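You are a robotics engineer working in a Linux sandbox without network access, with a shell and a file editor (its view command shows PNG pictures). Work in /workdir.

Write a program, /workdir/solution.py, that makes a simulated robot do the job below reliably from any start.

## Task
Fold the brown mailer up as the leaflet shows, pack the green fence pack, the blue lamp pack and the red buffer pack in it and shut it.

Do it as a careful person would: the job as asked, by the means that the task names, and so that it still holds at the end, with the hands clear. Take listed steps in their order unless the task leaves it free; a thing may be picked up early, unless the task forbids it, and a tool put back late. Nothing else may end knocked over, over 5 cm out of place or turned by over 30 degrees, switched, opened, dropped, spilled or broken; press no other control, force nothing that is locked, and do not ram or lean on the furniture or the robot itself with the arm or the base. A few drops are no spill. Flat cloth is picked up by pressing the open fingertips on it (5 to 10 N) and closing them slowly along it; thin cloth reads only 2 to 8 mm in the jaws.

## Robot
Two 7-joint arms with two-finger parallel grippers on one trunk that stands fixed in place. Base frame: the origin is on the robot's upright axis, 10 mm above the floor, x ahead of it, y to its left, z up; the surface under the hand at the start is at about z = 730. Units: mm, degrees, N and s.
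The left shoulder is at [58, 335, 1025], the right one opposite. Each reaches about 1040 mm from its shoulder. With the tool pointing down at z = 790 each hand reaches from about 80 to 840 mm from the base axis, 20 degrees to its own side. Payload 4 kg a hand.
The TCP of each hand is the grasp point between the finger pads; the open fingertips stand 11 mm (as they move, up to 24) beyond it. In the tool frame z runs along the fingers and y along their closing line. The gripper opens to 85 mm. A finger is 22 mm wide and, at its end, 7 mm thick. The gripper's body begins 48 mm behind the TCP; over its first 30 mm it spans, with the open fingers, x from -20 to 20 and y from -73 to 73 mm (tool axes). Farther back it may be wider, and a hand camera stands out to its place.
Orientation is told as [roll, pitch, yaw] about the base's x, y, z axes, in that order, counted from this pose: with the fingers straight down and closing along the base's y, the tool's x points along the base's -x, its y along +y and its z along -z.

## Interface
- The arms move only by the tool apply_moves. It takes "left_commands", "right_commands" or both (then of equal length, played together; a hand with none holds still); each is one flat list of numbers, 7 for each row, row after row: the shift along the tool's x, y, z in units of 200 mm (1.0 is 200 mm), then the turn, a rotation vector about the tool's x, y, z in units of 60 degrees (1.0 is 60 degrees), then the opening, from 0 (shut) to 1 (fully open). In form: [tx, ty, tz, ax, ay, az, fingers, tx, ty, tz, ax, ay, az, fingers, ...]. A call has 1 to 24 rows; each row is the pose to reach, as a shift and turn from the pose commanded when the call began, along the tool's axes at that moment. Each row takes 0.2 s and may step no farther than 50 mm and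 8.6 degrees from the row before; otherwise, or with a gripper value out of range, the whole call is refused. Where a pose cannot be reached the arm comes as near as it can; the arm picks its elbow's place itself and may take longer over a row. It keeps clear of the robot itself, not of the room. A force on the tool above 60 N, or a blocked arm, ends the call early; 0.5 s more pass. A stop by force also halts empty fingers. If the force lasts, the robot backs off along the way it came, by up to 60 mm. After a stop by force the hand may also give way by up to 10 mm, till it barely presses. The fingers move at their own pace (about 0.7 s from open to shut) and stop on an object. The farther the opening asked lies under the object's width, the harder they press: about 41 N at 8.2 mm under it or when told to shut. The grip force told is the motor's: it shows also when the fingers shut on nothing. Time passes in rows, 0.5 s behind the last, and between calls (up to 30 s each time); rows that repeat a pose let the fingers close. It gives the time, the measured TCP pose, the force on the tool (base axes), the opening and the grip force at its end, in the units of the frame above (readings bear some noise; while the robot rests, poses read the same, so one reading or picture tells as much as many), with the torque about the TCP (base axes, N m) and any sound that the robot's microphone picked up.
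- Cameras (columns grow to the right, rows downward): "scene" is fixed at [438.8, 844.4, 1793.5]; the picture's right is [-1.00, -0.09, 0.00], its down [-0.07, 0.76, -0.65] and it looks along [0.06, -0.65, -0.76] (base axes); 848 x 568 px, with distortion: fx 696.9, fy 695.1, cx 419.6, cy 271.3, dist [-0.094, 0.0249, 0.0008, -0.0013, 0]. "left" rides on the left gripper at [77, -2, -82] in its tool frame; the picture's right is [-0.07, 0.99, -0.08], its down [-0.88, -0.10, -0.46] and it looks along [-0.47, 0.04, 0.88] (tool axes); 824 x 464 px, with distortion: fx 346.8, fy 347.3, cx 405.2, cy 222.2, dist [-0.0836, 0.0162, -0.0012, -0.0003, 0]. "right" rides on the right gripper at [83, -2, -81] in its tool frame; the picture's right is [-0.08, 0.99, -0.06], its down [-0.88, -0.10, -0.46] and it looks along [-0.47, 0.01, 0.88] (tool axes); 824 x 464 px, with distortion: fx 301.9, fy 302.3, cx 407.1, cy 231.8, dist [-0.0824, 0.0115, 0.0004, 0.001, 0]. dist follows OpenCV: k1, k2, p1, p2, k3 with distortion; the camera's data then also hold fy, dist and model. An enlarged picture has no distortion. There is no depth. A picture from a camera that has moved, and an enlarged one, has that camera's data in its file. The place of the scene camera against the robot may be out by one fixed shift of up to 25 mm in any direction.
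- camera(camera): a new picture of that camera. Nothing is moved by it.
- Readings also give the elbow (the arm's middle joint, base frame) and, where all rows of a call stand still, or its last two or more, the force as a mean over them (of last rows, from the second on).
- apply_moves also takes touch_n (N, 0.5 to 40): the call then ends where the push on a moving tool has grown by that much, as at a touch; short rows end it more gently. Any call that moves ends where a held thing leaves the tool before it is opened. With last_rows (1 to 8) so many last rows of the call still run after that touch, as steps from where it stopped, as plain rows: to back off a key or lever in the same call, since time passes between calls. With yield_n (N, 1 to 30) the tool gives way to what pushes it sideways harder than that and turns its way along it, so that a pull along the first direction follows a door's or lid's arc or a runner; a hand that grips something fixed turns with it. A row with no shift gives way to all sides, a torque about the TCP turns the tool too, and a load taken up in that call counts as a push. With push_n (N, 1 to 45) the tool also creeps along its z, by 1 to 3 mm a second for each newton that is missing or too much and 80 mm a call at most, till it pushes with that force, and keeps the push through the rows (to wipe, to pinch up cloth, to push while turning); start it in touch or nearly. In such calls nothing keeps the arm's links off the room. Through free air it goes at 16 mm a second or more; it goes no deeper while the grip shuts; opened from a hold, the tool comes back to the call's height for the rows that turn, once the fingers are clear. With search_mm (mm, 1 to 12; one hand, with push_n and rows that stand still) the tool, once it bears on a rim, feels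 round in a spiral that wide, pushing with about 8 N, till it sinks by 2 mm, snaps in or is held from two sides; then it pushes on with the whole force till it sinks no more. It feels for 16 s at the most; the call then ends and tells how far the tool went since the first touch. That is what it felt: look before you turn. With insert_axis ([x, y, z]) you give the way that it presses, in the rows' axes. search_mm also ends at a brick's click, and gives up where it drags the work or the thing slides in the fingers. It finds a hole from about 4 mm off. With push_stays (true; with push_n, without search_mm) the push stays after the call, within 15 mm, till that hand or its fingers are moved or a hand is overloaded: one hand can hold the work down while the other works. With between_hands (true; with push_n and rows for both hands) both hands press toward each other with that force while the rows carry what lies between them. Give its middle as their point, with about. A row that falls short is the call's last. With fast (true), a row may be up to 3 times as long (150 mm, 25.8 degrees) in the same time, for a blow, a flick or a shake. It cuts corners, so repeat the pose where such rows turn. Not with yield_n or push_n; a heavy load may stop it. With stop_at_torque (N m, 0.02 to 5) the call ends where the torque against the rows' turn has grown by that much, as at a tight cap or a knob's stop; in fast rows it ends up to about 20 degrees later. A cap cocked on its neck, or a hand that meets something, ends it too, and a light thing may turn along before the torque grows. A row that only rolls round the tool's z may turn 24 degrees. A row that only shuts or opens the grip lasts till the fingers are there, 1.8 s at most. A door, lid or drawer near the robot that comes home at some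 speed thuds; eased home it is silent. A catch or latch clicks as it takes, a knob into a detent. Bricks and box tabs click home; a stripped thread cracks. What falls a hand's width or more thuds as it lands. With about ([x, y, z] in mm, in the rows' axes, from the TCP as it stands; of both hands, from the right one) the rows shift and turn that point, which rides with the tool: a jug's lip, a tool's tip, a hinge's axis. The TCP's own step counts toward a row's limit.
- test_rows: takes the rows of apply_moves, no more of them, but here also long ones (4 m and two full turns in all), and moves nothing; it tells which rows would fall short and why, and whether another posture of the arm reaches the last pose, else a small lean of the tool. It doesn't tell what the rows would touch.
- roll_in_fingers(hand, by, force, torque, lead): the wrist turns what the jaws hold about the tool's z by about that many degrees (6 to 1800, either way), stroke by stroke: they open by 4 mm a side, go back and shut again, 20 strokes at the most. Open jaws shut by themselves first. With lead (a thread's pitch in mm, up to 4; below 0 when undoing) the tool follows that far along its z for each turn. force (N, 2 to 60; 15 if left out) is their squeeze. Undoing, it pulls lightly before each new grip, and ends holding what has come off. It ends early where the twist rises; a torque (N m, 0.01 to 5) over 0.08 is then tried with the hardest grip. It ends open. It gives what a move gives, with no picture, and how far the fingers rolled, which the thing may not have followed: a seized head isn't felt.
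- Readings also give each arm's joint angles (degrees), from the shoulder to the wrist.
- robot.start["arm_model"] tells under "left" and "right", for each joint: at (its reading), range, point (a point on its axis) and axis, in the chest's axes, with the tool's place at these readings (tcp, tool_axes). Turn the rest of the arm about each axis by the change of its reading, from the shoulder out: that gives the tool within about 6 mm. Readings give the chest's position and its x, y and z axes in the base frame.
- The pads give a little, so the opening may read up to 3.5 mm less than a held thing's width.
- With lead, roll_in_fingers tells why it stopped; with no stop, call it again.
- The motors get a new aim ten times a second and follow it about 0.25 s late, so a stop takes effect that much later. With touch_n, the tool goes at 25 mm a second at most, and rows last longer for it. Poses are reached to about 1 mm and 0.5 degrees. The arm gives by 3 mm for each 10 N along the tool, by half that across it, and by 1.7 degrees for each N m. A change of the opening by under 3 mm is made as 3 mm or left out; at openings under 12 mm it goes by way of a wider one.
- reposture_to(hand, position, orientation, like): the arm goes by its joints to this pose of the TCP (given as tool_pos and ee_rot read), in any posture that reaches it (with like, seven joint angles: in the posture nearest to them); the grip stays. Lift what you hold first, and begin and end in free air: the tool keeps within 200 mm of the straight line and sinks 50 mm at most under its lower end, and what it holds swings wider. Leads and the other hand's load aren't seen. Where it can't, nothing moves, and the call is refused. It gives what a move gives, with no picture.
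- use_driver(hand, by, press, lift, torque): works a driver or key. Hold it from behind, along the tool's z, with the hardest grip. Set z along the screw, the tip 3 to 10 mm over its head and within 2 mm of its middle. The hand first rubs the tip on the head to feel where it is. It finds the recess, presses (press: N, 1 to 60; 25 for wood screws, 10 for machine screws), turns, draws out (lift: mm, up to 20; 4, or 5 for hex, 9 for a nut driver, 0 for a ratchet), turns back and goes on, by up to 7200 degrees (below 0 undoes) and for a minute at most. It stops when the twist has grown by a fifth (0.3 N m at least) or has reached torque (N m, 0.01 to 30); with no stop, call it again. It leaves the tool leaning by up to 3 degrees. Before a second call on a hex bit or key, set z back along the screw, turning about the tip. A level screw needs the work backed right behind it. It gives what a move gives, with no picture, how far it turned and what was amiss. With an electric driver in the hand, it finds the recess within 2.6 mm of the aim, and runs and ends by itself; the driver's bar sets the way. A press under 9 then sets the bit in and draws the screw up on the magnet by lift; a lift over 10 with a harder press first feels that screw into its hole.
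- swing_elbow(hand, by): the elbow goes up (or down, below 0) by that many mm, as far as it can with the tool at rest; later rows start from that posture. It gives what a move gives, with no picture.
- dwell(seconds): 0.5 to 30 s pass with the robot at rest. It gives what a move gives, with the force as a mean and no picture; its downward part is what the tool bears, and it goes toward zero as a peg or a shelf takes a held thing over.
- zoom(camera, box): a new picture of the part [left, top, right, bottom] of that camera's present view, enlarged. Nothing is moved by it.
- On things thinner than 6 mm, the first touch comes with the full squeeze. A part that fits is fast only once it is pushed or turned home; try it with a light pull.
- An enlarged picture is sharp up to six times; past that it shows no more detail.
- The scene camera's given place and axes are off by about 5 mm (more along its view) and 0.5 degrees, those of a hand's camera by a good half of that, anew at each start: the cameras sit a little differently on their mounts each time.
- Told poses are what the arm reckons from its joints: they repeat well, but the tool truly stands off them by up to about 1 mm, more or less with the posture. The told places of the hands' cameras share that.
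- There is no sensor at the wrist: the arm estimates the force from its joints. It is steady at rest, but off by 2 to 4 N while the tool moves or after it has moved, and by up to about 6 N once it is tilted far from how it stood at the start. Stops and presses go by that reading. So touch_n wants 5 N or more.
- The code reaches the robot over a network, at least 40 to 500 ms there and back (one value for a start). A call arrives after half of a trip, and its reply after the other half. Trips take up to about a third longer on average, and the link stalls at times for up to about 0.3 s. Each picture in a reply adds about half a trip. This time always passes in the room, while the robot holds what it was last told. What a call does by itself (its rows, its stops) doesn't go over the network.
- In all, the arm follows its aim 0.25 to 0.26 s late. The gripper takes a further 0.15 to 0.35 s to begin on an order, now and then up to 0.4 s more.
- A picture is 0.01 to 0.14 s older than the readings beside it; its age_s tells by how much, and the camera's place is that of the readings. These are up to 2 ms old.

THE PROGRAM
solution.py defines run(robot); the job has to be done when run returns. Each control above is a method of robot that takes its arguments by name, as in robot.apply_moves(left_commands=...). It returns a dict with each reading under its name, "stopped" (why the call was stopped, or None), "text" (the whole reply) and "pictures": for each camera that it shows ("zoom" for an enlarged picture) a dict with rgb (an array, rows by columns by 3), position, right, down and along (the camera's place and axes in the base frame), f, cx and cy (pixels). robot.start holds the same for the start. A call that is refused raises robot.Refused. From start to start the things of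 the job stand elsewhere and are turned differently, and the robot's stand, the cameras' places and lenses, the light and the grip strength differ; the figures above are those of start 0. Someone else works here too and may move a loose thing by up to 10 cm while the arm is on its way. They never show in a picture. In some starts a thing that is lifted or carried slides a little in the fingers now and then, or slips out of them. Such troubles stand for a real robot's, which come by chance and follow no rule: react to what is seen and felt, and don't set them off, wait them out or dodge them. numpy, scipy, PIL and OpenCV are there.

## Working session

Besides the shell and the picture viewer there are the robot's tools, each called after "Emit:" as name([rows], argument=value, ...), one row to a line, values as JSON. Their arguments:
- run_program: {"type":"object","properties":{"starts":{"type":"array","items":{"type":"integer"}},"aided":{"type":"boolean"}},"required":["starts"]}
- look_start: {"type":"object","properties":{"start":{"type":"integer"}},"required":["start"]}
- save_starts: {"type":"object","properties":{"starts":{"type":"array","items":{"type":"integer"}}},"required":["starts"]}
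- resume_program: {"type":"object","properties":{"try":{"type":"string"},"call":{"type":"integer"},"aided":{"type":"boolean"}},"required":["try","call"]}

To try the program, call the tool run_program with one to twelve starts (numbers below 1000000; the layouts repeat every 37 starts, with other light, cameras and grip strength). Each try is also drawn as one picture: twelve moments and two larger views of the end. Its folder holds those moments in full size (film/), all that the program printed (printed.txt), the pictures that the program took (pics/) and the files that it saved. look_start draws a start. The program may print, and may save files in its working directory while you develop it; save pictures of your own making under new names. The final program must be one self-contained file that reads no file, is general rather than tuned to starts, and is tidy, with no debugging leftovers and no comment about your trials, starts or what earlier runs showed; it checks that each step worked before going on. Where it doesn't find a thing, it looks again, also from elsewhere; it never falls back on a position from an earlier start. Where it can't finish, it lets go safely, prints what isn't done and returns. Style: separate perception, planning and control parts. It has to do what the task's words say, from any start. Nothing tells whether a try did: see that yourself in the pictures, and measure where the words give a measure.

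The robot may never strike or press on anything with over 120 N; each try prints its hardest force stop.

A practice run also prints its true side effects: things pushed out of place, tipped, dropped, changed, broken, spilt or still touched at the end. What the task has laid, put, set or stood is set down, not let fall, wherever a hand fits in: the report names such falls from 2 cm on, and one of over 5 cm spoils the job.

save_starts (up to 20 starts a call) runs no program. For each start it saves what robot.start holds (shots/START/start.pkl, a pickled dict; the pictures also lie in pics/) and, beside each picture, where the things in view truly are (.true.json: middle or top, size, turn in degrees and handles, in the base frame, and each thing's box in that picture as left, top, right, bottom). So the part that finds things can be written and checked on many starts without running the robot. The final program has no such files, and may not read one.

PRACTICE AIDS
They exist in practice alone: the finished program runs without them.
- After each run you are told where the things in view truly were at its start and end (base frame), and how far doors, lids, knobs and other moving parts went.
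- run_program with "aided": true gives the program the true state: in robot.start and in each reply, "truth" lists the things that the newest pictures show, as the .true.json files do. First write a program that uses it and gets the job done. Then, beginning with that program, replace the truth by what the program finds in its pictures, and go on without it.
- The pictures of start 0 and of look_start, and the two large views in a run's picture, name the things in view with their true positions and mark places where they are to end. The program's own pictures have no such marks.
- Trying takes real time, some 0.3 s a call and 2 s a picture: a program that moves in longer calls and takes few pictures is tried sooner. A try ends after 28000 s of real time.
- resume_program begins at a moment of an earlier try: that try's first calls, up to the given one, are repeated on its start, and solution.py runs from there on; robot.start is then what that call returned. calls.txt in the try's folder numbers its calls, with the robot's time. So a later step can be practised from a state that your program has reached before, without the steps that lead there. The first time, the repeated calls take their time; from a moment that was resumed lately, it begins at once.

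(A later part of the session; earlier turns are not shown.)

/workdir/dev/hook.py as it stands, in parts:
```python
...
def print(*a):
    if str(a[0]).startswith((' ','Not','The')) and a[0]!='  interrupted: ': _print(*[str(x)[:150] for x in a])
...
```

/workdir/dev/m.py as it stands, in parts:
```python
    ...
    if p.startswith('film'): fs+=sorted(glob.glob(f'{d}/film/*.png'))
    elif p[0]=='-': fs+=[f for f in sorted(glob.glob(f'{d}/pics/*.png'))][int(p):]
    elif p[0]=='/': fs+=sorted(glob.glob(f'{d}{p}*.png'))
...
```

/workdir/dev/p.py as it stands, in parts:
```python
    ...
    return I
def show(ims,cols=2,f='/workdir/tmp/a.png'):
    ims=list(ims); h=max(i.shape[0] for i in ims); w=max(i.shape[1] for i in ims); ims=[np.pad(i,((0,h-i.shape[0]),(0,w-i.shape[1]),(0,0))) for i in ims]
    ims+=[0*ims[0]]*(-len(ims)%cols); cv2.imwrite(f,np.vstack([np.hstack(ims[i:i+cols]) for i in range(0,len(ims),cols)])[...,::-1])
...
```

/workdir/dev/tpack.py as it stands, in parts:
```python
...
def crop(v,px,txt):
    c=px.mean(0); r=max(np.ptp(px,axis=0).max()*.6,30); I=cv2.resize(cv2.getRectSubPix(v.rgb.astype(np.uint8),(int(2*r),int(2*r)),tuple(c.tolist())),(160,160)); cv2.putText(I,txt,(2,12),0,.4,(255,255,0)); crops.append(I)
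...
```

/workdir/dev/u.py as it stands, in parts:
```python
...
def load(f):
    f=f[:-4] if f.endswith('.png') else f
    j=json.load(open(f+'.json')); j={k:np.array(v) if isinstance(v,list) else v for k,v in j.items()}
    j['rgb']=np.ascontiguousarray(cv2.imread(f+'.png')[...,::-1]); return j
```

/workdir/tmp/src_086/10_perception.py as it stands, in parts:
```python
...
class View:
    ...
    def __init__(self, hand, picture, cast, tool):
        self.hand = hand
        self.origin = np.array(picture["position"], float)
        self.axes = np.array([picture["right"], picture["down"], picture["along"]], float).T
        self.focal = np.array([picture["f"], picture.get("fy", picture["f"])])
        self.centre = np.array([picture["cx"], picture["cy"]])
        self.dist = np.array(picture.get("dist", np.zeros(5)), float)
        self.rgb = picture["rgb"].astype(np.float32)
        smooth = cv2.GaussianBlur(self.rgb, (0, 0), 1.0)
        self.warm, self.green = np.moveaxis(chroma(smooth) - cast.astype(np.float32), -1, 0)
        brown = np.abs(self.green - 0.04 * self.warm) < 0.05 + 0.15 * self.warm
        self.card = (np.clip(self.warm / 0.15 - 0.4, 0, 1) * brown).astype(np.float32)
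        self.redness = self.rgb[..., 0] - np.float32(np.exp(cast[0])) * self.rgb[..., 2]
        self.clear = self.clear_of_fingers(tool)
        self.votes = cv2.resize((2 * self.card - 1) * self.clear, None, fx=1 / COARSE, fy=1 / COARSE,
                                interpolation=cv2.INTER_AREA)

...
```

Emit:
run_program(starts=[20,21,22,23,24,25])

```text
start 20: the program ran to its end; ended at 837 s after 405 calls; force stops 0; side effects: none; picture: runs/086_start20/film.png
truly, at the start (base frame, mm): brown mailer middle [443.0, 125.0, 742.0], turned -44.0 degrees; green fence pack middle [411.0, -241.0, 749.0], turned 83.0 degrees; brown mailer inside top [446.0, 128.0, 744.0], turned -44.0 degrees; blue lamp pack middle [297.0, 438.0, 749.0], turned -88.0 degrees; red buffer pack middle [413.0, 441.0, 749.0], turned 94.0 degrees; brown mailer right front ear middle [467.0, -36.0, 742.0], turned to -0.0 degrees (shut 90.0, open 0.0); brown mailer right outer wall middle [542.0, 28.0, 742.0], turned to 0.0 degrees (shut 90.0, open 0.0); brown mailer right wall top middle [569.0, 2.0, 742.0], turned to 0.0 degrees (shut 90.0, open 0.0); brown mailer front wall middle [373.0, 53.0, 742.0], turned to 0.0 degrees (shut 90.0, open 0.0); brown mailer right inner wall middle [596.0, -24.0, 742.0], turned to 0.0 degrees (shut 90.0, open 0.0); red plug middle [539.0, 535.0, 748.0], turned 105.0 degrees; yellow plug middle [520.0, 568.0, 747.0], turned -43.0 degrees; blue plug middle [455.0, 545.0, 747.0], turned 58.0 degrees; green plug middle [650.0, 605.0, 747.0], turned 119.0 degrees; brown mailer right back ear middle [605.0, 105.0, 742.0], turned to 0.0 degrees (shut 90.0, open 0.0); brown mailer left lid wing middle [497.0, 350.0, 742.0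], turned to 0.0 degrees (shut 90.0, open 0.0)
truly, at the end (base frame, mm): brown mailer right wall top middle [515.0, -53.0, 811.0], turned to 93.3 degrees (shut 90.0, open 0.0); brown mailer left wall top middle [517.0, 148.0, 811.0], turned to 92.6 degrees (shut 90.0, open 0.0); brown mailer right outer wall middle [515.0, -57.0, 777.0], turned to 89.6 degrees (shut 90.0, open 0.0); brown mailer right lid wing middle [517.0, -44.0, 784.0], turned to 92.5 degrees (shut 90.0, open 0.0); brown mailer left outer wall middle [517.0, 151.0, 777.0], turned to 89.6 degrees (shut 90.0, open 0.0); brown mailer left lid wing middle [518.0, 138.0, 784.0], turned to 92.4 degrees (shut 90.0, open 0.0); brown mailer right inner wall middle [515.0, -50.0, 777.0], turned to 86.1 degrees (shut 90.0, open 0.0); brown mailer left inner wall middle [517.0, 144.0, 777.0], turned to 86.8 degrees (shut 90.0, open 0.0); brown mailer lid middle [516.0, 47.0, 809.0], turned to 91.0 degrees (shut 90.0, open 0.0); brown mailer back wall middle [581.0, 47.0, 777.0], turned to 91.1 degrees (shut 90.0, open 0.0); brown mailer tuck flap middle [453.0, 48.0, 776.0], turned to 88.7 degrees (shut 90.0, open 0.0); brown mailer front wall middle [450.0, 48.0, 777.0], turned to 89.3 degrees (shut 90.0, open 0.0); green t-shirt middle [671.0, -390.0, 773.0], its own corners (two of the hem, then the upper outer ends) [[749.0, -376.0, 742.0], [678.0, -393.0, 742.0], [610.0, -298.0, 742.0], [735.0, -459.0, 742.0]], the middle of its top edge [585.0, -378.0, 746.0], 20% lying open; red plug middle [539.0, 535.0, 748.0], turned 105.0 degrees; blue plug middle [455.0, 545.0, 747.0], turned 58.0 degrees; yellow plug middle [520.0, 568.0, 747.0], turned -43.0 degrees
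truly, parts that move: brown mailer right front ear turns from 90 (shut) to 0 (open) degrees: -0 at the start, -18.1 to 150.9 on the way, 89.6 at the end; brown mailer right outer wall turns from 90 (shut) to 0 (open) degrees: 0 at the start, 0 to 90.3 on the way, 89.6 at the end; brown mailer right wall top turns from 90 (shut) to 0 (open) degrees: 0 at the start, 0 to 99.5 on the way, 93.3 at the end; brown mailer front wall turns from 90 (shut) to 0 (open) degrees: 0 at the start, 0 to 143 on the way, 89.3 at the end; brown mailer right inner wall turns from 90 (shut) to 0 (open) degrees: 0 at the start, -0.2 to 99.2 on the way, 86.1 at the end; brown mailer right back ear turns from 90 (shut) to 0 (open) degrees: 0 at the start, -6.8 to 152.1 on the way, 89.6 at the end; brown mailer left lid wing turns from 90 (shut) to 0 (open) degrees: 0 at the start, 0 to 155.3 on the way, 92.4 at the end; brown mailer back wall turns from 90 (shut) to 0 (open) degrees: -0 at the start, -0 to 139.3 on the way, 91.1 at the end
find the mailer
fold the front wall up
lift the back wall
fold the back wall up
square the mailer up
fold the left ears in
fold the right ears in
lift the left wall
lift the right wall
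square the mailer up
lock one side wall
lock the other side wall
put the green pack in
put the blue pack in
put the red pack in
fold the tuck flap
fold the left wing
fold the right wing
shut the lid
The mailer is folded, packed and shut.

start 21: the program ran to its end; ended at 879 s after 403 calls; force stops 0; side effects: none; picture: runs/086_start21/film.png
truly, at the start (base frame, mm): brown mailer middle [561.0, 95.0, 736.0], turned -87.0 degrees; green fence pack middle [388.0, 438.0, 743.0], turned -119.0 degrees; brown mailer inside top [565.0, 96.0, 738.0], turned -87.0 degrees; blue lamp pack middle [499.0, 417.0, 743.0], turned -79.0 degrees; red buffer pack middle [585.0, -264.0, 743.0], turned -80.0 degrees; blue plug middle [556.0, 547.0, 741.0], turned 122.0 degrees; red plug middle [631.0, 514.0, 741.0], turned 173.0 degrees; yellow plug middle [604.0, 547.0, 741.0], turned 155.0 degrees; green plug middle [679.0, 563.0, 741.0], turned 169.0 degrees; brown mailer left inner wall middle [550.0, 317.0, 736.0], turned to 0.0 degrees (shut 90.0, open 0.0); brown mailer left wall top middle [552.0, 277.0, 736.0], turned to 0.0 degrees (shut 90.0, open 0.0); brown mailer right front ear middle [466.0, -39.0, 736.0], turned to -0.0 degrees (shut 90.0, open 0.0); brown mailer front wall middle [459.0, 90.0, 736.0], turned to 0.0 degrees (shut 90.0, open 0.0); brown mailer left outer wall middle [554.0, 236.0, 736.0], turned to 0.0 degrees (shut 90.0, open 0.0); brown mailer left back ear middle [656.0, 229.0, 736.0], turned to 0.0 degrees (shut 90.0, open 0.0); brown mailer right outer wall middle [568.0, -45.0, 736.0], turned to 0.0 degrees (shut 90.0, open 0.0)
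truly, at the end (base frame, mm): brown mailer right wall top middle [506.0, -43.0, 811.0], turned to 93.8 degrees (shut 90.0, open 0.0); brown mailer left wall top middle [502.0, 157.0, 811.0], turned to 93.4 degrees (shut 90.0, open 0.0); brown mailer right outer wall middle [507.0, -46.0, 774.0], turned to 89.7 degrees (shut 90.0, open 0.0); brown mailer left outer wall middle [502.0, 161.0, 774.0], turned to 89.7 degrees (shut 90.0, open 0.0); brown mailer right lid wing middle [507.0, -33.0, 780.0], turned to 93.2 degrees (shut 90.0, open 0.0); brown mailer left lid wing middle [504.0, 148.0, 780.0], turned to 92.7 degrees (shut 90.0, open 0.0); brown mailer right inner wall middle [506.0, -39.0, 774.0], turned to 85.6 degrees (shut 90.0, open 0.0); brown mailer left inner wall middle [503.0, 154.0, 774.0], turned to 86.0 degrees (shut 90.0, open 0.0); brown mailer lid middle [505.0, 57.0, 809.0], turned to 91.0 degrees (shut 90.0, open 0.0); brown mailer back wall middle [569.0, 59.0, 774.0], turned to 91.0 degrees (shut 90.0, open 0.0); brown mailer tuck flap middle [442.0, 56.0, 772.0], turned to 88.6 degrees (shut 90.0, open 0.0); brown mailer front wall middle [439.0, 56.0, 773.0], turned to 89.3 degrees (shut 90.0, open 0.0); red plug middle [631.0, 514.0, 741.0], turned 173.0 degrees; blue plug middle [556.0, 547.0, 741.0], turned 122.0 degrees; yellow plug middle [604.0, 547.0, 741.0], turned 155.0 degrees; green plug middle [679.0, 563.0, 741.0], turned 169.0 degrees
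truly, parts that move: brown mailer left inner wall turns from 90 (shut) to 0 (open) degrees: 0 at the start, 0 to 99.6 on the way, 86 at the end; brown mailer left wall top turns from 90 (shut) to 0 (open) degrees: 0 at the start, 0 to 99 on the way, 93.4 at the end; brown mailer right front ear turns from 90 (shut) to 0 (open) degrees: -0 at the start, -16.7 to 152.1 on the way, 89.6 at the end; brown mailer front wall turns from 90 (shut) to 0 (open) degrees: 0 at the start, 0 to 142.6 on the way, 89.3 at the end; brown mailer left outer wall turns from 90 (shut) to 0 (open) degrees: 0 at the start, 0 to 90.3 on the way, 89.7 at the end; brown mailer left back ear turns from 90 (shut) to 0 (open) degrees: 0 at the start, -6.9 to 145.3 on the way, 89.6 at the end; brown mailer right outer wall turns from 90 (shut) to 0 (open) degrees: 0 at the start, 0 to 90.3 on the way, 89.7 at the end; brown mailer left front ear turns from 90 (shut) to 0 (open) degrees: -0 at the start, -16.7 to 151.3 on the way, 89.6 at the end
find the mailer
fold the front wall up
lift the back wall
fold the back wall up
square the mailer up
fold the left ears in
fold the right ears in
lift the left wall
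lift the right wall
square the mailer up
lock one side wall
lock the other side wall
put the green pack in
  interrupted: the left hand does not hold what it should
put the blue pack in
put the red pack in
fold the tuck flap
fold the left wing
fold the right wing
shut the lid
The mailer is folded, packed and shut.

start 22: the program ran to its end; ended at 925 s after 448 calls; force stops 0; side effects: none; picture: runs/086_start22/film.png
truly, at the start (base frame, mm): brown mailer middle [480.0, 113.0, 744.0], turned -56.0 degrees; green fence pack middle [362.0, 393.0, 750.0], turned -69.0 degrees; brown mailer inside top [483.0, 116.0, 745.0], turned -56.0 degrees; blue lamp pack middle [524.0, -220.0, 751.0], turned 152.0 degrees; red buffer pack middle [423.0, 480.0, 750.0], turned 108.0 degrees; brown mailer front wall middle [399.0, 60.0, 744.0], turned to 0.0 degrees (shut 90.0, open 0.0); brown mailer right front ear middle [468.0, -42.0, 744.0], turned to -0.0 degrees (shut 90.0, open 0.0); blue plug middle [452.0, 541.0, 749.0], turned 131.0 degrees; brown mailer left front ear middle [332.0, 163.0, 744.0], turned to -0.0 degrees (shut 90.0, open 0.0); yellow plug middle [536.0, 601.0, 749.0], turned 41.0 degrees; red plug middle [572.0, 556.0, 749.0], turned 179.0 degrees; brown mailer right outer wall middle [553.0, 3.0, 744.0], turned to 0.0 degrees (shut 90.0, open 0.0); brown mailer right wall top middle [574.0, -28.0, 744.0], turned to 0.0 degrees (shut 90.0, open 0.0); green plug middle [598.0, 608.0, 749.0], turned 166.0 degrees; brown mailer left outer wall middle [407.0, 224.0, 744.0], turned to 0.0 degrees (shut 90.0, open 0.0); brown mailer right inner wall middle [594.0, -59.0, 744.0], turned to 0.0 degrees (shut 90.0, open 0.0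)
truly, at the end (base frame, mm): brown mailer left wall top middle [509.0, 119.0, 812.0], turned to 91.3 degrees (shut 90.0, open 0.0); brown mailer right wall top middle [510.0, -71.0, 812.0], turned to 93.3 degrees (shut 90.0, open 0.0); brown mailer left outer wall middle [509.0, 122.0, 778.0], turned to 89.6 degrees (shut 90.0, open 0.0); brown mailer right outer wall middle [510.0, -74.0, 778.0], turned to 89.6 degrees (shut 90.0, open 0.0); brown mailer left lid wing middle [511.0, 109.0, 785.0], turned to 93.3 degrees (shut 90.0, open 0.0); brown mailer right lid wing middle [511.0, -61.0, 785.0], turned to 93.5 degrees (shut 90.0, open 0.0); brown mailer left inner wall middle [509.0, 115.0, 778.0], turned to 88.1 degrees (shut 90.0, open 0.0); brown mailer right inner wall middle [510.0, -67.0, 778.0], turned to 86.1 degrees (shut 90.0, open 0.0); brown mailer lid middle [510.0, 24.0, 810.0], turned to 91.0 degrees (shut 90.0, open 0.0); brown mailer back wall middle [572.0, 24.0, 778.0], turned to 91.1 degrees (shut 90.0, open 0.0); brown mailer tuck flap middle [449.0, 24.0, 777.0], turned to 88.6 degrees (shut 90.0, open 0.0); brown mailer front wall middle [446.0, 24.0, 778.0], turned to 89.3 degrees (shut 90.0, open 0.0); green t-shirt middle [797.0, -343.0, 774.0], its own corners (two of the hem, then the upper outer ends) [[873.0, -319.0, 744.0], [805.0, -345.0, 744.0], [725.0, -260.0, 743.0], [869.0, -404.0, 743.0]], the middle of its top edge [710.0, -342.0, 747.0], 20% lying open; blue plug middle [452.0, 541.0, 749.0], turned 131.0 degrees; red plug middle [572.0, 556.0, 749.0], turned 179.0 degrees; yellow plug middle [536.0, 601.0, 749.0], turned 41.0 degrees
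truly, parts that move: brown mailer front wall turns from 90 (shut) to 0 (open) degrees: 0 at the start, 0 to 142.4 on the way, 89.3 at the end; brown mailer right front ear turns from 90 (shut) to 0 (open) degrees: -0 at the start, -16.5 to 151.1 on the way, 89.6 at the end; brown mailer left front ear turns from 90 (shut) to 0 (open) degrees: -0 at the start, -16.5 to 152.8 on the way, 89.6 at the end; brown mailer right outer wall turns from 90 (shut) to 0 (open) degrees: 0 at the start, 0 to 90.3 on the way, 89.6 at the end; brown mailer right wall top turns from 90 (shut) to 0 (open) degrees: 0 at the start, 0 to 99.5 on the way, 93.3 at the end; brown mailer left outer wall turns from 90 (shut) to 0 (open) degrees: 0 at the start, -0.1 to 90.3 on the way, 89.6 at the end; brown mailer right inner wall turns from 90 (shut) to 0 (open) degrees: 0 at the start, -0.2 to 98.8 on the way, 86.1 at the end; brown mailer left back ear turns from 90 (shut) to 0 (open) degrees: 0 at the start, -7.1 to 147.9 on the way, 89.6 at the end
find the mailer
fold the front wall up
lift the back wall
fold the back wall up
square the mailer up
fold the left ears in
fold the right ears in
lift the left wall
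lift the right wall
square the mailer up
lock one side wall
lock the other side wall
put the green pack in
put the blue pack in
put the red pack in
  interrupted: the left hand does not hold what it should
fold the tuck flap
fold the left wing
fold the right wing
shut the lid
The mailer is folded, packed and shut.

start 23: the program ran to its end; ended at 992 s after 418 calls; force stops 0; side effects: none; picture: runs/086_start23/film.png
truly, at the start (base frame, mm): brown mailer middle [553.0, -36.0, 750.0], turned -78.0 degrees; green fence pack middle [463.0, 273.0, 757.0], turned -91.0 degrees; brown mailer inside top [557.0, -35.0, 751.0], turned -78.0 degrees; blue lamp pack middle [581.0, 297.0, 756.0], turned -119.0 degrees; red buffer pack middle [441.0, -413.0, 757.0], turned -91.0 degrees; brown mailer right front ear middle [480.0, -186.0, 750.0], turned to -0.0 degrees (shut 90.0, open 0.0); brown mailer right outer wall middle [582.0, -175.0, 750.0], turned to 0.0 degrees (shut 90.0, open 0.0); brown mailer right wall top middle [590.0, -215.0, 750.0], turned to 0.0 degrees (shut 90.0, open 0.0); brown mailer right inner wall middle [598.0, -253.0, 750.0], turned to 0.0 degrees (shut 90.0, open 0.0); brown mailer front wall middle [452.0, -57.0, 750.0], turned to 0.0 degrees (shut 90.0, open 0.0); brown mailer left inner wall middle [508.0, 181.0, 750.0], turned to 0.0 degrees (shut 90.0, open 0.0); brown mailer left wall top middle [516.0, 142.0, 750.0], turned to 0.0 degrees (shut 90.0, open 0.0); brown mailer right back ear middle [680.0, -145.0, 750.0], turned to 0.0 degrees (shut 90.0, open 0.0); brown mailer left outer wall middle [524.0, 103.0, 750.0], turned to 0.0 degrees (shut 90.0, open 0.0); brown mailer left back ear middle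 [626.0, 114.0, 750.0], turned to 0.0 degrees (shut 90.0, open 0.0); brown mailer back wall middle [654.0, -15.0, 750.0], turned to -0.0 degrees (shut 90.0, open 0.0)
truly, at the end (base frame, mm): brown mailer left wall top middle [502.0, 39.0, 823.0], turned to 93.1 degrees (shut 90.0, open 0.0); brown mailer right wall top middle [507.0, -166.0, 823.0], turned to 93.0 degrees (shut 90.0, open 0.0); brown mailer left outer wall middle [502.0, 42.0, 787.0], turned to 89.6 degrees (shut 90.0, open 0.0); brown mailer right outer wall middle [507.0, -169.0, 787.0], turned to 89.6 degrees (shut 90.0, open 0.0); brown mailer left lid wing middle [504.0, 29.0, 793.0], turned to 93.4 degrees (shut 90.0, open 0.0); brown mailer right lid wing middle [508.0, -156.0, 793.0], turned to 93.0 degrees (shut 90.0, open 0.0); brown mailer left inner wall middle [503.0, 35.0, 787.0], turned to 86.4 degrees (shut 90.0, open 0.0); brown mailer right inner wall middle [507.0, -162.0, 787.0], turned to 86.4 degrees (shut 90.0, open 0.0); brown mailer lid middle [505.0, -64.0, 821.0], turned to 91.0 degrees (shut 90.0, open 0.0); brown mailer back wall middle [571.0, -62.0, 787.0], turned to 91.0 degrees (shut 90.0, open 0.0); brown mailer tuck flap middle [440.0, -65.0, 785.0], turned to 88.7 degrees (shut 90.0, open 0.0); brown mailer front wall middle [437.0, -65.0, 786.0], turned to 89.3 degrees (shut 90.0, open 0.0); blue plug middle [695.0, 329.0, 755.0], turned -6.0 degrees; red plug middle [739.0, 337.0, 755.0], turned 121.0 degrees; yellow plug middle [711.0, 370.0, 755.0], turned 140.0 degrees; green t-shirt middle [657.0, -600.0, 780.0], its own corners (two of the hem, then the upper outer ends) [[736.0, -602.0, 750.0], [663.0, -604.0, 750.0], [617.0, -497.0, 749.0], [704.0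, -681.0, 749.0]], the middle of its top edge [575.0, -570.0, 753.0], 20% lying open
truly, parts that move: brown mailer right front ear turns from 90 (shut) to 0 (open) degrees: -0 at the start, -14.8 to 151.5 on the way, 89.6 at the end; brown mailer right outer wall turns from 90 (shut) to 0 (open) degrees: 0 at the start, 0 to 90.3 on the way, 89.6 at the end; brown mailer right wall top turns from 90 (shut) to 0 (open) degrees: 0 at the start, 0 to 99.6 on the way, 93 at the end; brown mailer right inner wall turns from 90 (shut) to 0 (open) degrees: 0 at the start, -0.1 to 100.2 on the way, 86.4 at the end; brown mailer front wall turns from 90 (shut) to 0 (open) degrees: 0 at the start, 0 to 142.3 on the way, 89.3 at the end; brown mailer left inner wall turns from 90 (shut) to 0 (open) degrees: 0 at the start, 0 to 99.8 on the way, 86.4 at the end; brown mailer left wall top turns from 90 (shut) to 0 (open) degrees: 0 at the start, 0 to 99.4 on the way, 93.1 at the end; brown mailer right back ear turns from 90 (shut) to 0 (open) degrees: 0 at the start, -7.1 to 151 on the way, 89.6 at the end
find the mailer
fold the front wall up
lift the back wall
fold the back wall up
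square the mailer up
fold the left ears in
fold the right ears in
lift the left wall
lift the right wall
square the mailer up
lock one side wall
lock the other side wall
put the green pack in
put the blue pack in
put the red pack in
fold the tuck flap
fold the left wing
fold the right wing
shut the lid
The mailer is folded, packed and shut.

start 24: the program ran to its end; ended at 794 s after 383 calls; force stops 0; side effects: none; picture: runs/086_start24/film.png
truly, at the start (base frame, mm): brown mailer middle [514.0, 87.0, 742.0], turned -101.0 degrees; green fence pack middle [508.0, -274.0, 749.0], turned -126.0 degrees; brown mailer inside top [518.0, 86.0, 744.0], turned -101.0 degrees; blue lamp pack middle [501.0, 421.0, 749.0], turned -77.0 degrees; red buffer pack middle [380.0, 394.0, 749.0], turned -60.0 degrees; brown mailer right front ear middle [392.0, -20.0, 742.0], turned to -0.0 degrees (shut 90.0, open 0.0); brown mailer right outer wall middle [487.0, -50.0, 742.0], turned to 0.0 degrees (shut 90.0, open 0.0); brown mailer front wall middle [416.0, 106.0, 742.0], turned to 0.0 degrees (shut 90.0, open 0.0); brown mailer right wall top middle [479.0, -88.0, 742.0], turned to 0.0 degrees (shut 90.0, open 0.0); brown mailer right inner wall middle [472.0, -126.0, 742.0], turned to 0.0 degrees (shut 90.0, open 0.0); brown mailer left inner wall middle [557.0, 300.0, 742.0], turned to 0.0 degrees (shut 90.0, open 0.0); brown mailer left front ear middle [443.0, 233.0, 742.0], turned to -0.0 degrees (shut 90.0, open 0.0); brown mailer left wall top middle [549.0, 262.0, 742.0], turned to 0.0 degrees (shut 90.0, open 0.0); blue plug middle [584.0, 544.0, 747.0], turned 140.0 degrees; yellow plug middle [607.0, 526.0, 747.0], turned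 121.0 degrees; brown mailer left outer wall middle [541.0, 224.0, 742.0], turned to 0.0 degrees (shut 90.0, open 0.0)
truly, at the end (base frame, mm): brown mailer left wall top middle [498.0, 149.0, 814.0], turned to 92.5 degrees (shut 90.0, open 0.0); brown mailer right wall top middle [504.0, -52.0, 814.0], turned to 91.6 degrees (shut 90.0, open 0.0); brown mailer left outer wall middle [497.0, 152.0, 778.0], turned to 89.6 degrees (shut 90.0, open 0.0); brown mailer right outer wall middle [504.0, -55.0, 778.0], turned to 89.6 degrees (shut 90.0, open 0.0); brown mailer left lid wing middle [499.0, 139.0, 785.0], turned to 93.2 degrees (shut 90.0, open 0.0); brown mailer right lid wing middle [504.0, -42.0, 785.0], turned to 93.3 degrees (shut 90.0, open 0.0); brown mailer left inner wall middle [498.0, 145.0, 778.0], turned to 86.9 degrees (shut 90.0, open 0.0); brown mailer right inner wall middle [503.0, -48.0, 778.0], turned to 87.8 degrees (shut 90.0, open 0.0); brown mailer lid middle [501.0, 48.0, 812.0], turned to 91.0 degrees (shut 90.0, open 0.0); brown mailer back wall middle [564.0, 50.0, 778.0], turned to 91.1 degrees (shut 90.0, open 0.0); brown mailer tuck flap middle [439.0, 47.0, 777.0], turned to 88.6 degrees (shut 90.0, open 0.0); brown mailer front wall middle [436.0, 46.0, 778.0], turned to 89.3 degrees (shut 90.0, open 0.0); red plug middle [649.0, 486.0, 747.0], turned -66.0 degrees; yellow plug middle [607.0, 526.0, 747.0], turned 121.0 degrees; blue plug middle [584.0, 544.0, 747.0], turned 140.0 degrees; green plug middle [683.0, 533.0, 747.0], turned 157.0 degrees
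truly, parts that move: brown mailer right front ear turns from 90 (shut) to 0 (open) degrees: -0 at the start, -17.6 to 150.8 on the way, 89.6 at the end; brown mailer right outer wall turns from 90 (shut) to 0 (open) degrees: 0 at the start, 0 to 90.3 on the way, 89.6 at the end; brown mailer front wall turns from 90 (shut) to 0 (open) degrees: 0 at the start, 0 to 142.9 on the way, 89.3 at the end; brown mailer right wall top turns from 90 (shut) to 0 (open) degrees: 0 at the start, 0 to 99.5 on the way, 91.6 at the end; brown mailer right inner wall turns from 90 (shut) to 0 (open) degrees: 0 at the start, 0 to 99.5 on the way, 87.8 at the end; brown mailer left inner wall turns from 90 (shut) to 0 (open) degrees: 0 at the start, -0.1 to 100.2 on the way, 86.9 at the end; brown mailer left front ear turns from 90 (shut) to 0 (open) degrees: -0 at the start, -17.6 to 151.8 on the way, 89.6 at the end; brown mailer left wall top turns from 90 (shut) to 0 (open) degrees: 0 at the start, 0 to 99.4 on the way, 92.5 at the end
find the mailer
fold the front wall up
lift the back wall
fold the back wall up
square the mailer up
fold the left ears in
fold the right ears in
lift the left wall
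lift the right wall
square the mailer up
lock one side wall
lock the other side wall
put the green pack in
put the blue pack in
put the red pack in
fold the tuck flap
fold the left wing
fold the right wing
shut the lid
The mailer is folded, packed and shut.

start 25: the program ran to its end; ended at 839 s after 398 calls; force stops 0; side effects: none; picture: runs/086_start25/film.png
truly, at the start (base frame, mm): brown mailer middle [558.0, 144.0, 751.0], turned -122.0 degrees; green fence pack middle [454.0, 479.0, 758.0], turned -89.0 degrees; brown mailer inside top [562.0, 142.0, 753.0], turned -122.0 degrees; blue lamp pack middle [528.0, 476.0, 757.0], turned -83.0 degrees; red buffer pack middle [542.0, -266.0, 758.0], turned -91.0 degrees; brown mailer right inner wall middle [438.0, -51.0, 751.0], turned to 0.0 degrees (shut 90.0, open 0.0); brown mailer right wall top middle [459.0, -17.0, 751.0], turned to 0.0 degrees (shut 90.0, open 0.0); brown mailer right front ear middle [399.0, 83.0, 751.0], turned to -0.0 degrees (shut 90.0, open 0.0); brown mailer right outer wall middle [481.0, 19.0, 751.0], turned to -0.0 degrees (shut 90.0, open 0.0); blue plug middle [600.0, 550.0, 756.0], turned 56.0 degrees; yellow plug middle [667.0, 596.0, 756.0], turned 70.0 degrees; brown mailer right back ear middle [575.0, -25.0, 751.0], turned to 0.0 degrees (shut 90.0, open 0.0); red plug middle [711.0, 528.0, 756.0], turned -107.0 degrees; brown mailer left front ear middle [542.0, 313.0, 751.0], turned to -0.0 degrees (shut 90.0, open 0.0); brown mailer front wall middle [470.0, 199.0, 751.0], turned to 0.0 degrees (shut 90.0, open 0.0); green plug middle [754.0, 602.0, 756.0], turned 90.0 degrees
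truly, at the end (base frame, mm): brown mailer right wall top middle [506.0, -72.0, 827.0], turned to 92.8 degrees (shut 90.0, open 0.0); brown mailer left wall top middle [491.0, 139.0, 827.0], turned to 93.5 degrees (shut 90.0, open 0.0); brown mailer right outer wall middle [506.0, -76.0, 789.0], turned to 89.7 degrees (shut 90.0, open 0.0); brown mailer left outer wall middle [490.0, 142.0, 789.0], turned to 89.7 degrees (shut 90.0, open 0.0); brown mailer right lid wing middle [506.0, -62.0, 796.0], turned to 93.1 degrees (shut 90.0, open 0.0); brown mailer left lid wing middle [493.0, 129.0, 796.0], turned to 93.2 degrees (shut 90.0, open 0.0); brown mailer right inner wall middle [505.0, -68.0, 789.0], turned to 86.6 degrees (shut 90.0, open 0.0); brown mailer left inner wall middle [491.0, 135.0, 789.0], turned to 86.0 degrees (shut 90.0, open 0.0); brown mailer lid middle [498.0, 33.0, 825.0], turned to 91.0 degrees (shut 90.0, open 0.0); brown mailer back wall middle [564.0, 38.0, 789.0], turned to 91.0 degrees (shut 90.0, open 0.0); brown mailer front wall middle [432.0, 29.0, 789.0], turned to 89.3 degrees (shut 90.0, open 0.0); brown mailer tuck flap middle [435.0, 29.0, 788.0], turned to 88.7 degrees (shut 90.0, open 0.0); blue plug middle [600.0, 550.0, 756.0], turned 56.0 degrees; green t-shirt middle [773.0, -397.0, 781.0], its own corners (two of the hem, then the upper outer ends) [[852.0, -386.0, 751.0], [780.0, -400.0, 751.0], [717.0, -302.0, 751.0], [833.0, -469.0, 751.0]], the middle of its top edge [688.0, -380.0, 755.0], 20% lying open; red plug middle [711.0, 528.0, 756.0], turned -107.0 degrees; yellow plug middle [667.0, 596.0, 756.0], turned 70.0 degrees
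truly, parts that move: brown mailer right inner wall turns from 90 (shut) to 0 (open) degrees: 0 at the start, 0 to 99.4 on the way, 86.6 at the end; brown mailer right wall top turns from 90 (shut) to 0 (open) degrees: 0 at the start, 0 to 99.4 on the way, 92.8 at the end; brown mailer right front ear turns from 90 (shut) to 0 (open) degrees: -0 at the start, -17.4 to 151.4 on the way, 89.6 at the end; brown mailer right outer wall turns from 90 (shut) to 0 (open) degrees: -0 at the start, -0.1 to 90.3 on the way, 89.7 at the end; brown mailer right back ear turns from 90 (shut) to 0 (open) degrees: 0 at the start, -8.9 to 153 on the way, 89.6 at the end; brown mailer left front ear turns from 90 (shut) to 0 (open) degrees: -0 at the start, -17.4 to 152 on the way, 89.6 at the end; brown mailer front wall turns from 90 (shut) to 0 (open) degrees: 0 at the start, 0 to 142.9 on the way, 89.3 at the end; brown mailer left outer wall turns from 90 (shut) to 0 (open) degrees: 0 at the start, 0 to 90.3 on the way, 89.7 at the end
find the mailer
fold the front wall up
lift the back wall
fold the back wall up
square the mailer up
fold the left ears in
fold the right ears in
lift the left wall
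lift the right wall
square the mailer up
lock one side wall
lock the other side wall
put the green pack in
put the blue pack in
put the red pack in
fold the tuck flap
fold the left wing
fold the right wing
shut the lid
The mailer is folded, packed and shut.
```

```bash
cd /workdir && tail -5 runs/086_start20/calls.txt | cut -c1-150; ls runs/086_start20/film; cat > dev/v.py <<'E'
"""v.py RUN starts...: tray views from above + last view"""
import sys,glob,json,numpy as np
from PIL import Image,ImageDraw
rows=[]
for s in sys.argv[2:]:
    d=f'/workdir/runs/{sys.argv[1]}_start{s}'; fs=[f for f in sorted(glob.glob(d+'/pics/*.png'),key=lambda f:int(f.split('/')[-1].split('_')[0])) if 'scene' not in f][2:]
    J=[json.load(open(f[:-4]+'.json')) for f in fs]; J=[j.get('camera',j) if isinstance(j.get('camera'),dict) else j for j in J]
    z=np.array([j['position'][2] for j in J]); top=[f for f,a in zip(fs,z) if abs(a-(z[-1]-70))<13 and fs.index(f)>12]
    rows.append((s,top,fs[-1]))
n=max(len(t) for _,t,_ in rows)+1; n=min(n,7); w,h=(1680//n,int(1680//n*464/620))
M=Image.new('RGB',(n*w,h*len(rows)))
for r,(s,top,last) in enumerate(rows):
    for c,f in enumerate(top[-(n-1):]+[last]):
        im=Image.open(f).crop((102,0,722,464)).resize((w,h)); ImageDraw.Draw(im).text((3,3),s+' '+f.split('/')[-1],fill='yellow'); M.paste(im,(c*w,r*h))
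M.save('/workdir/tmp/a.png'); print([(s,len(t)) for s,t,_ in rows])
E
python3 dev/v.py 086 20 21 22 23 24 25
```

```text
401 830.9 s apply_moves
402 832.6 s apply_moves
403 836.3 s apply_moves
404 836.5 s camera
405 836.6 s camera
00_0s.png
01_32s.png
02_77s.png
03_100s.png
04_148s.png
05_189s.png
06_270s.png
07_335s.png
08_470s.png
09_582s.png
10_762s.png
11_837s.png
[('20', 3), ('21', 6), ('22', 10), ('23', 3), ('24', 3), ('25', 3)]
```

View /workdir/tmp/a.png

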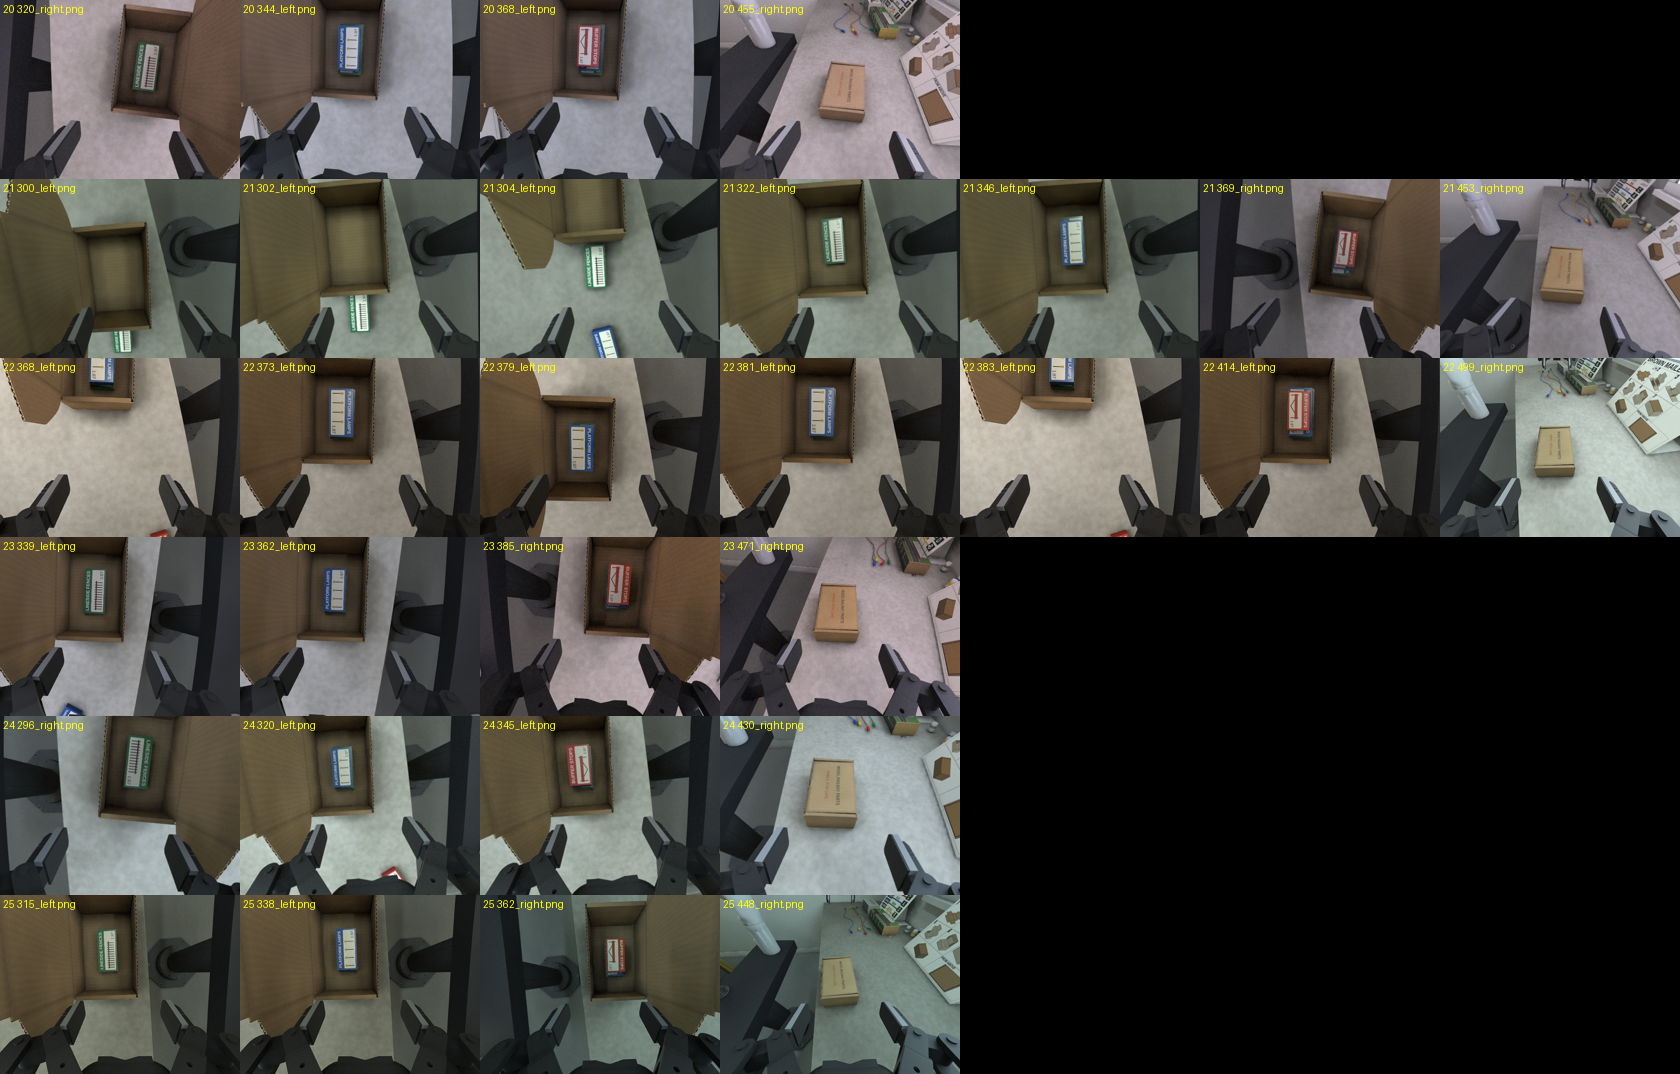

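```bash
cd /workdir; cmp solution.py tmp/final_086.py && echo same
```

```text
same
```

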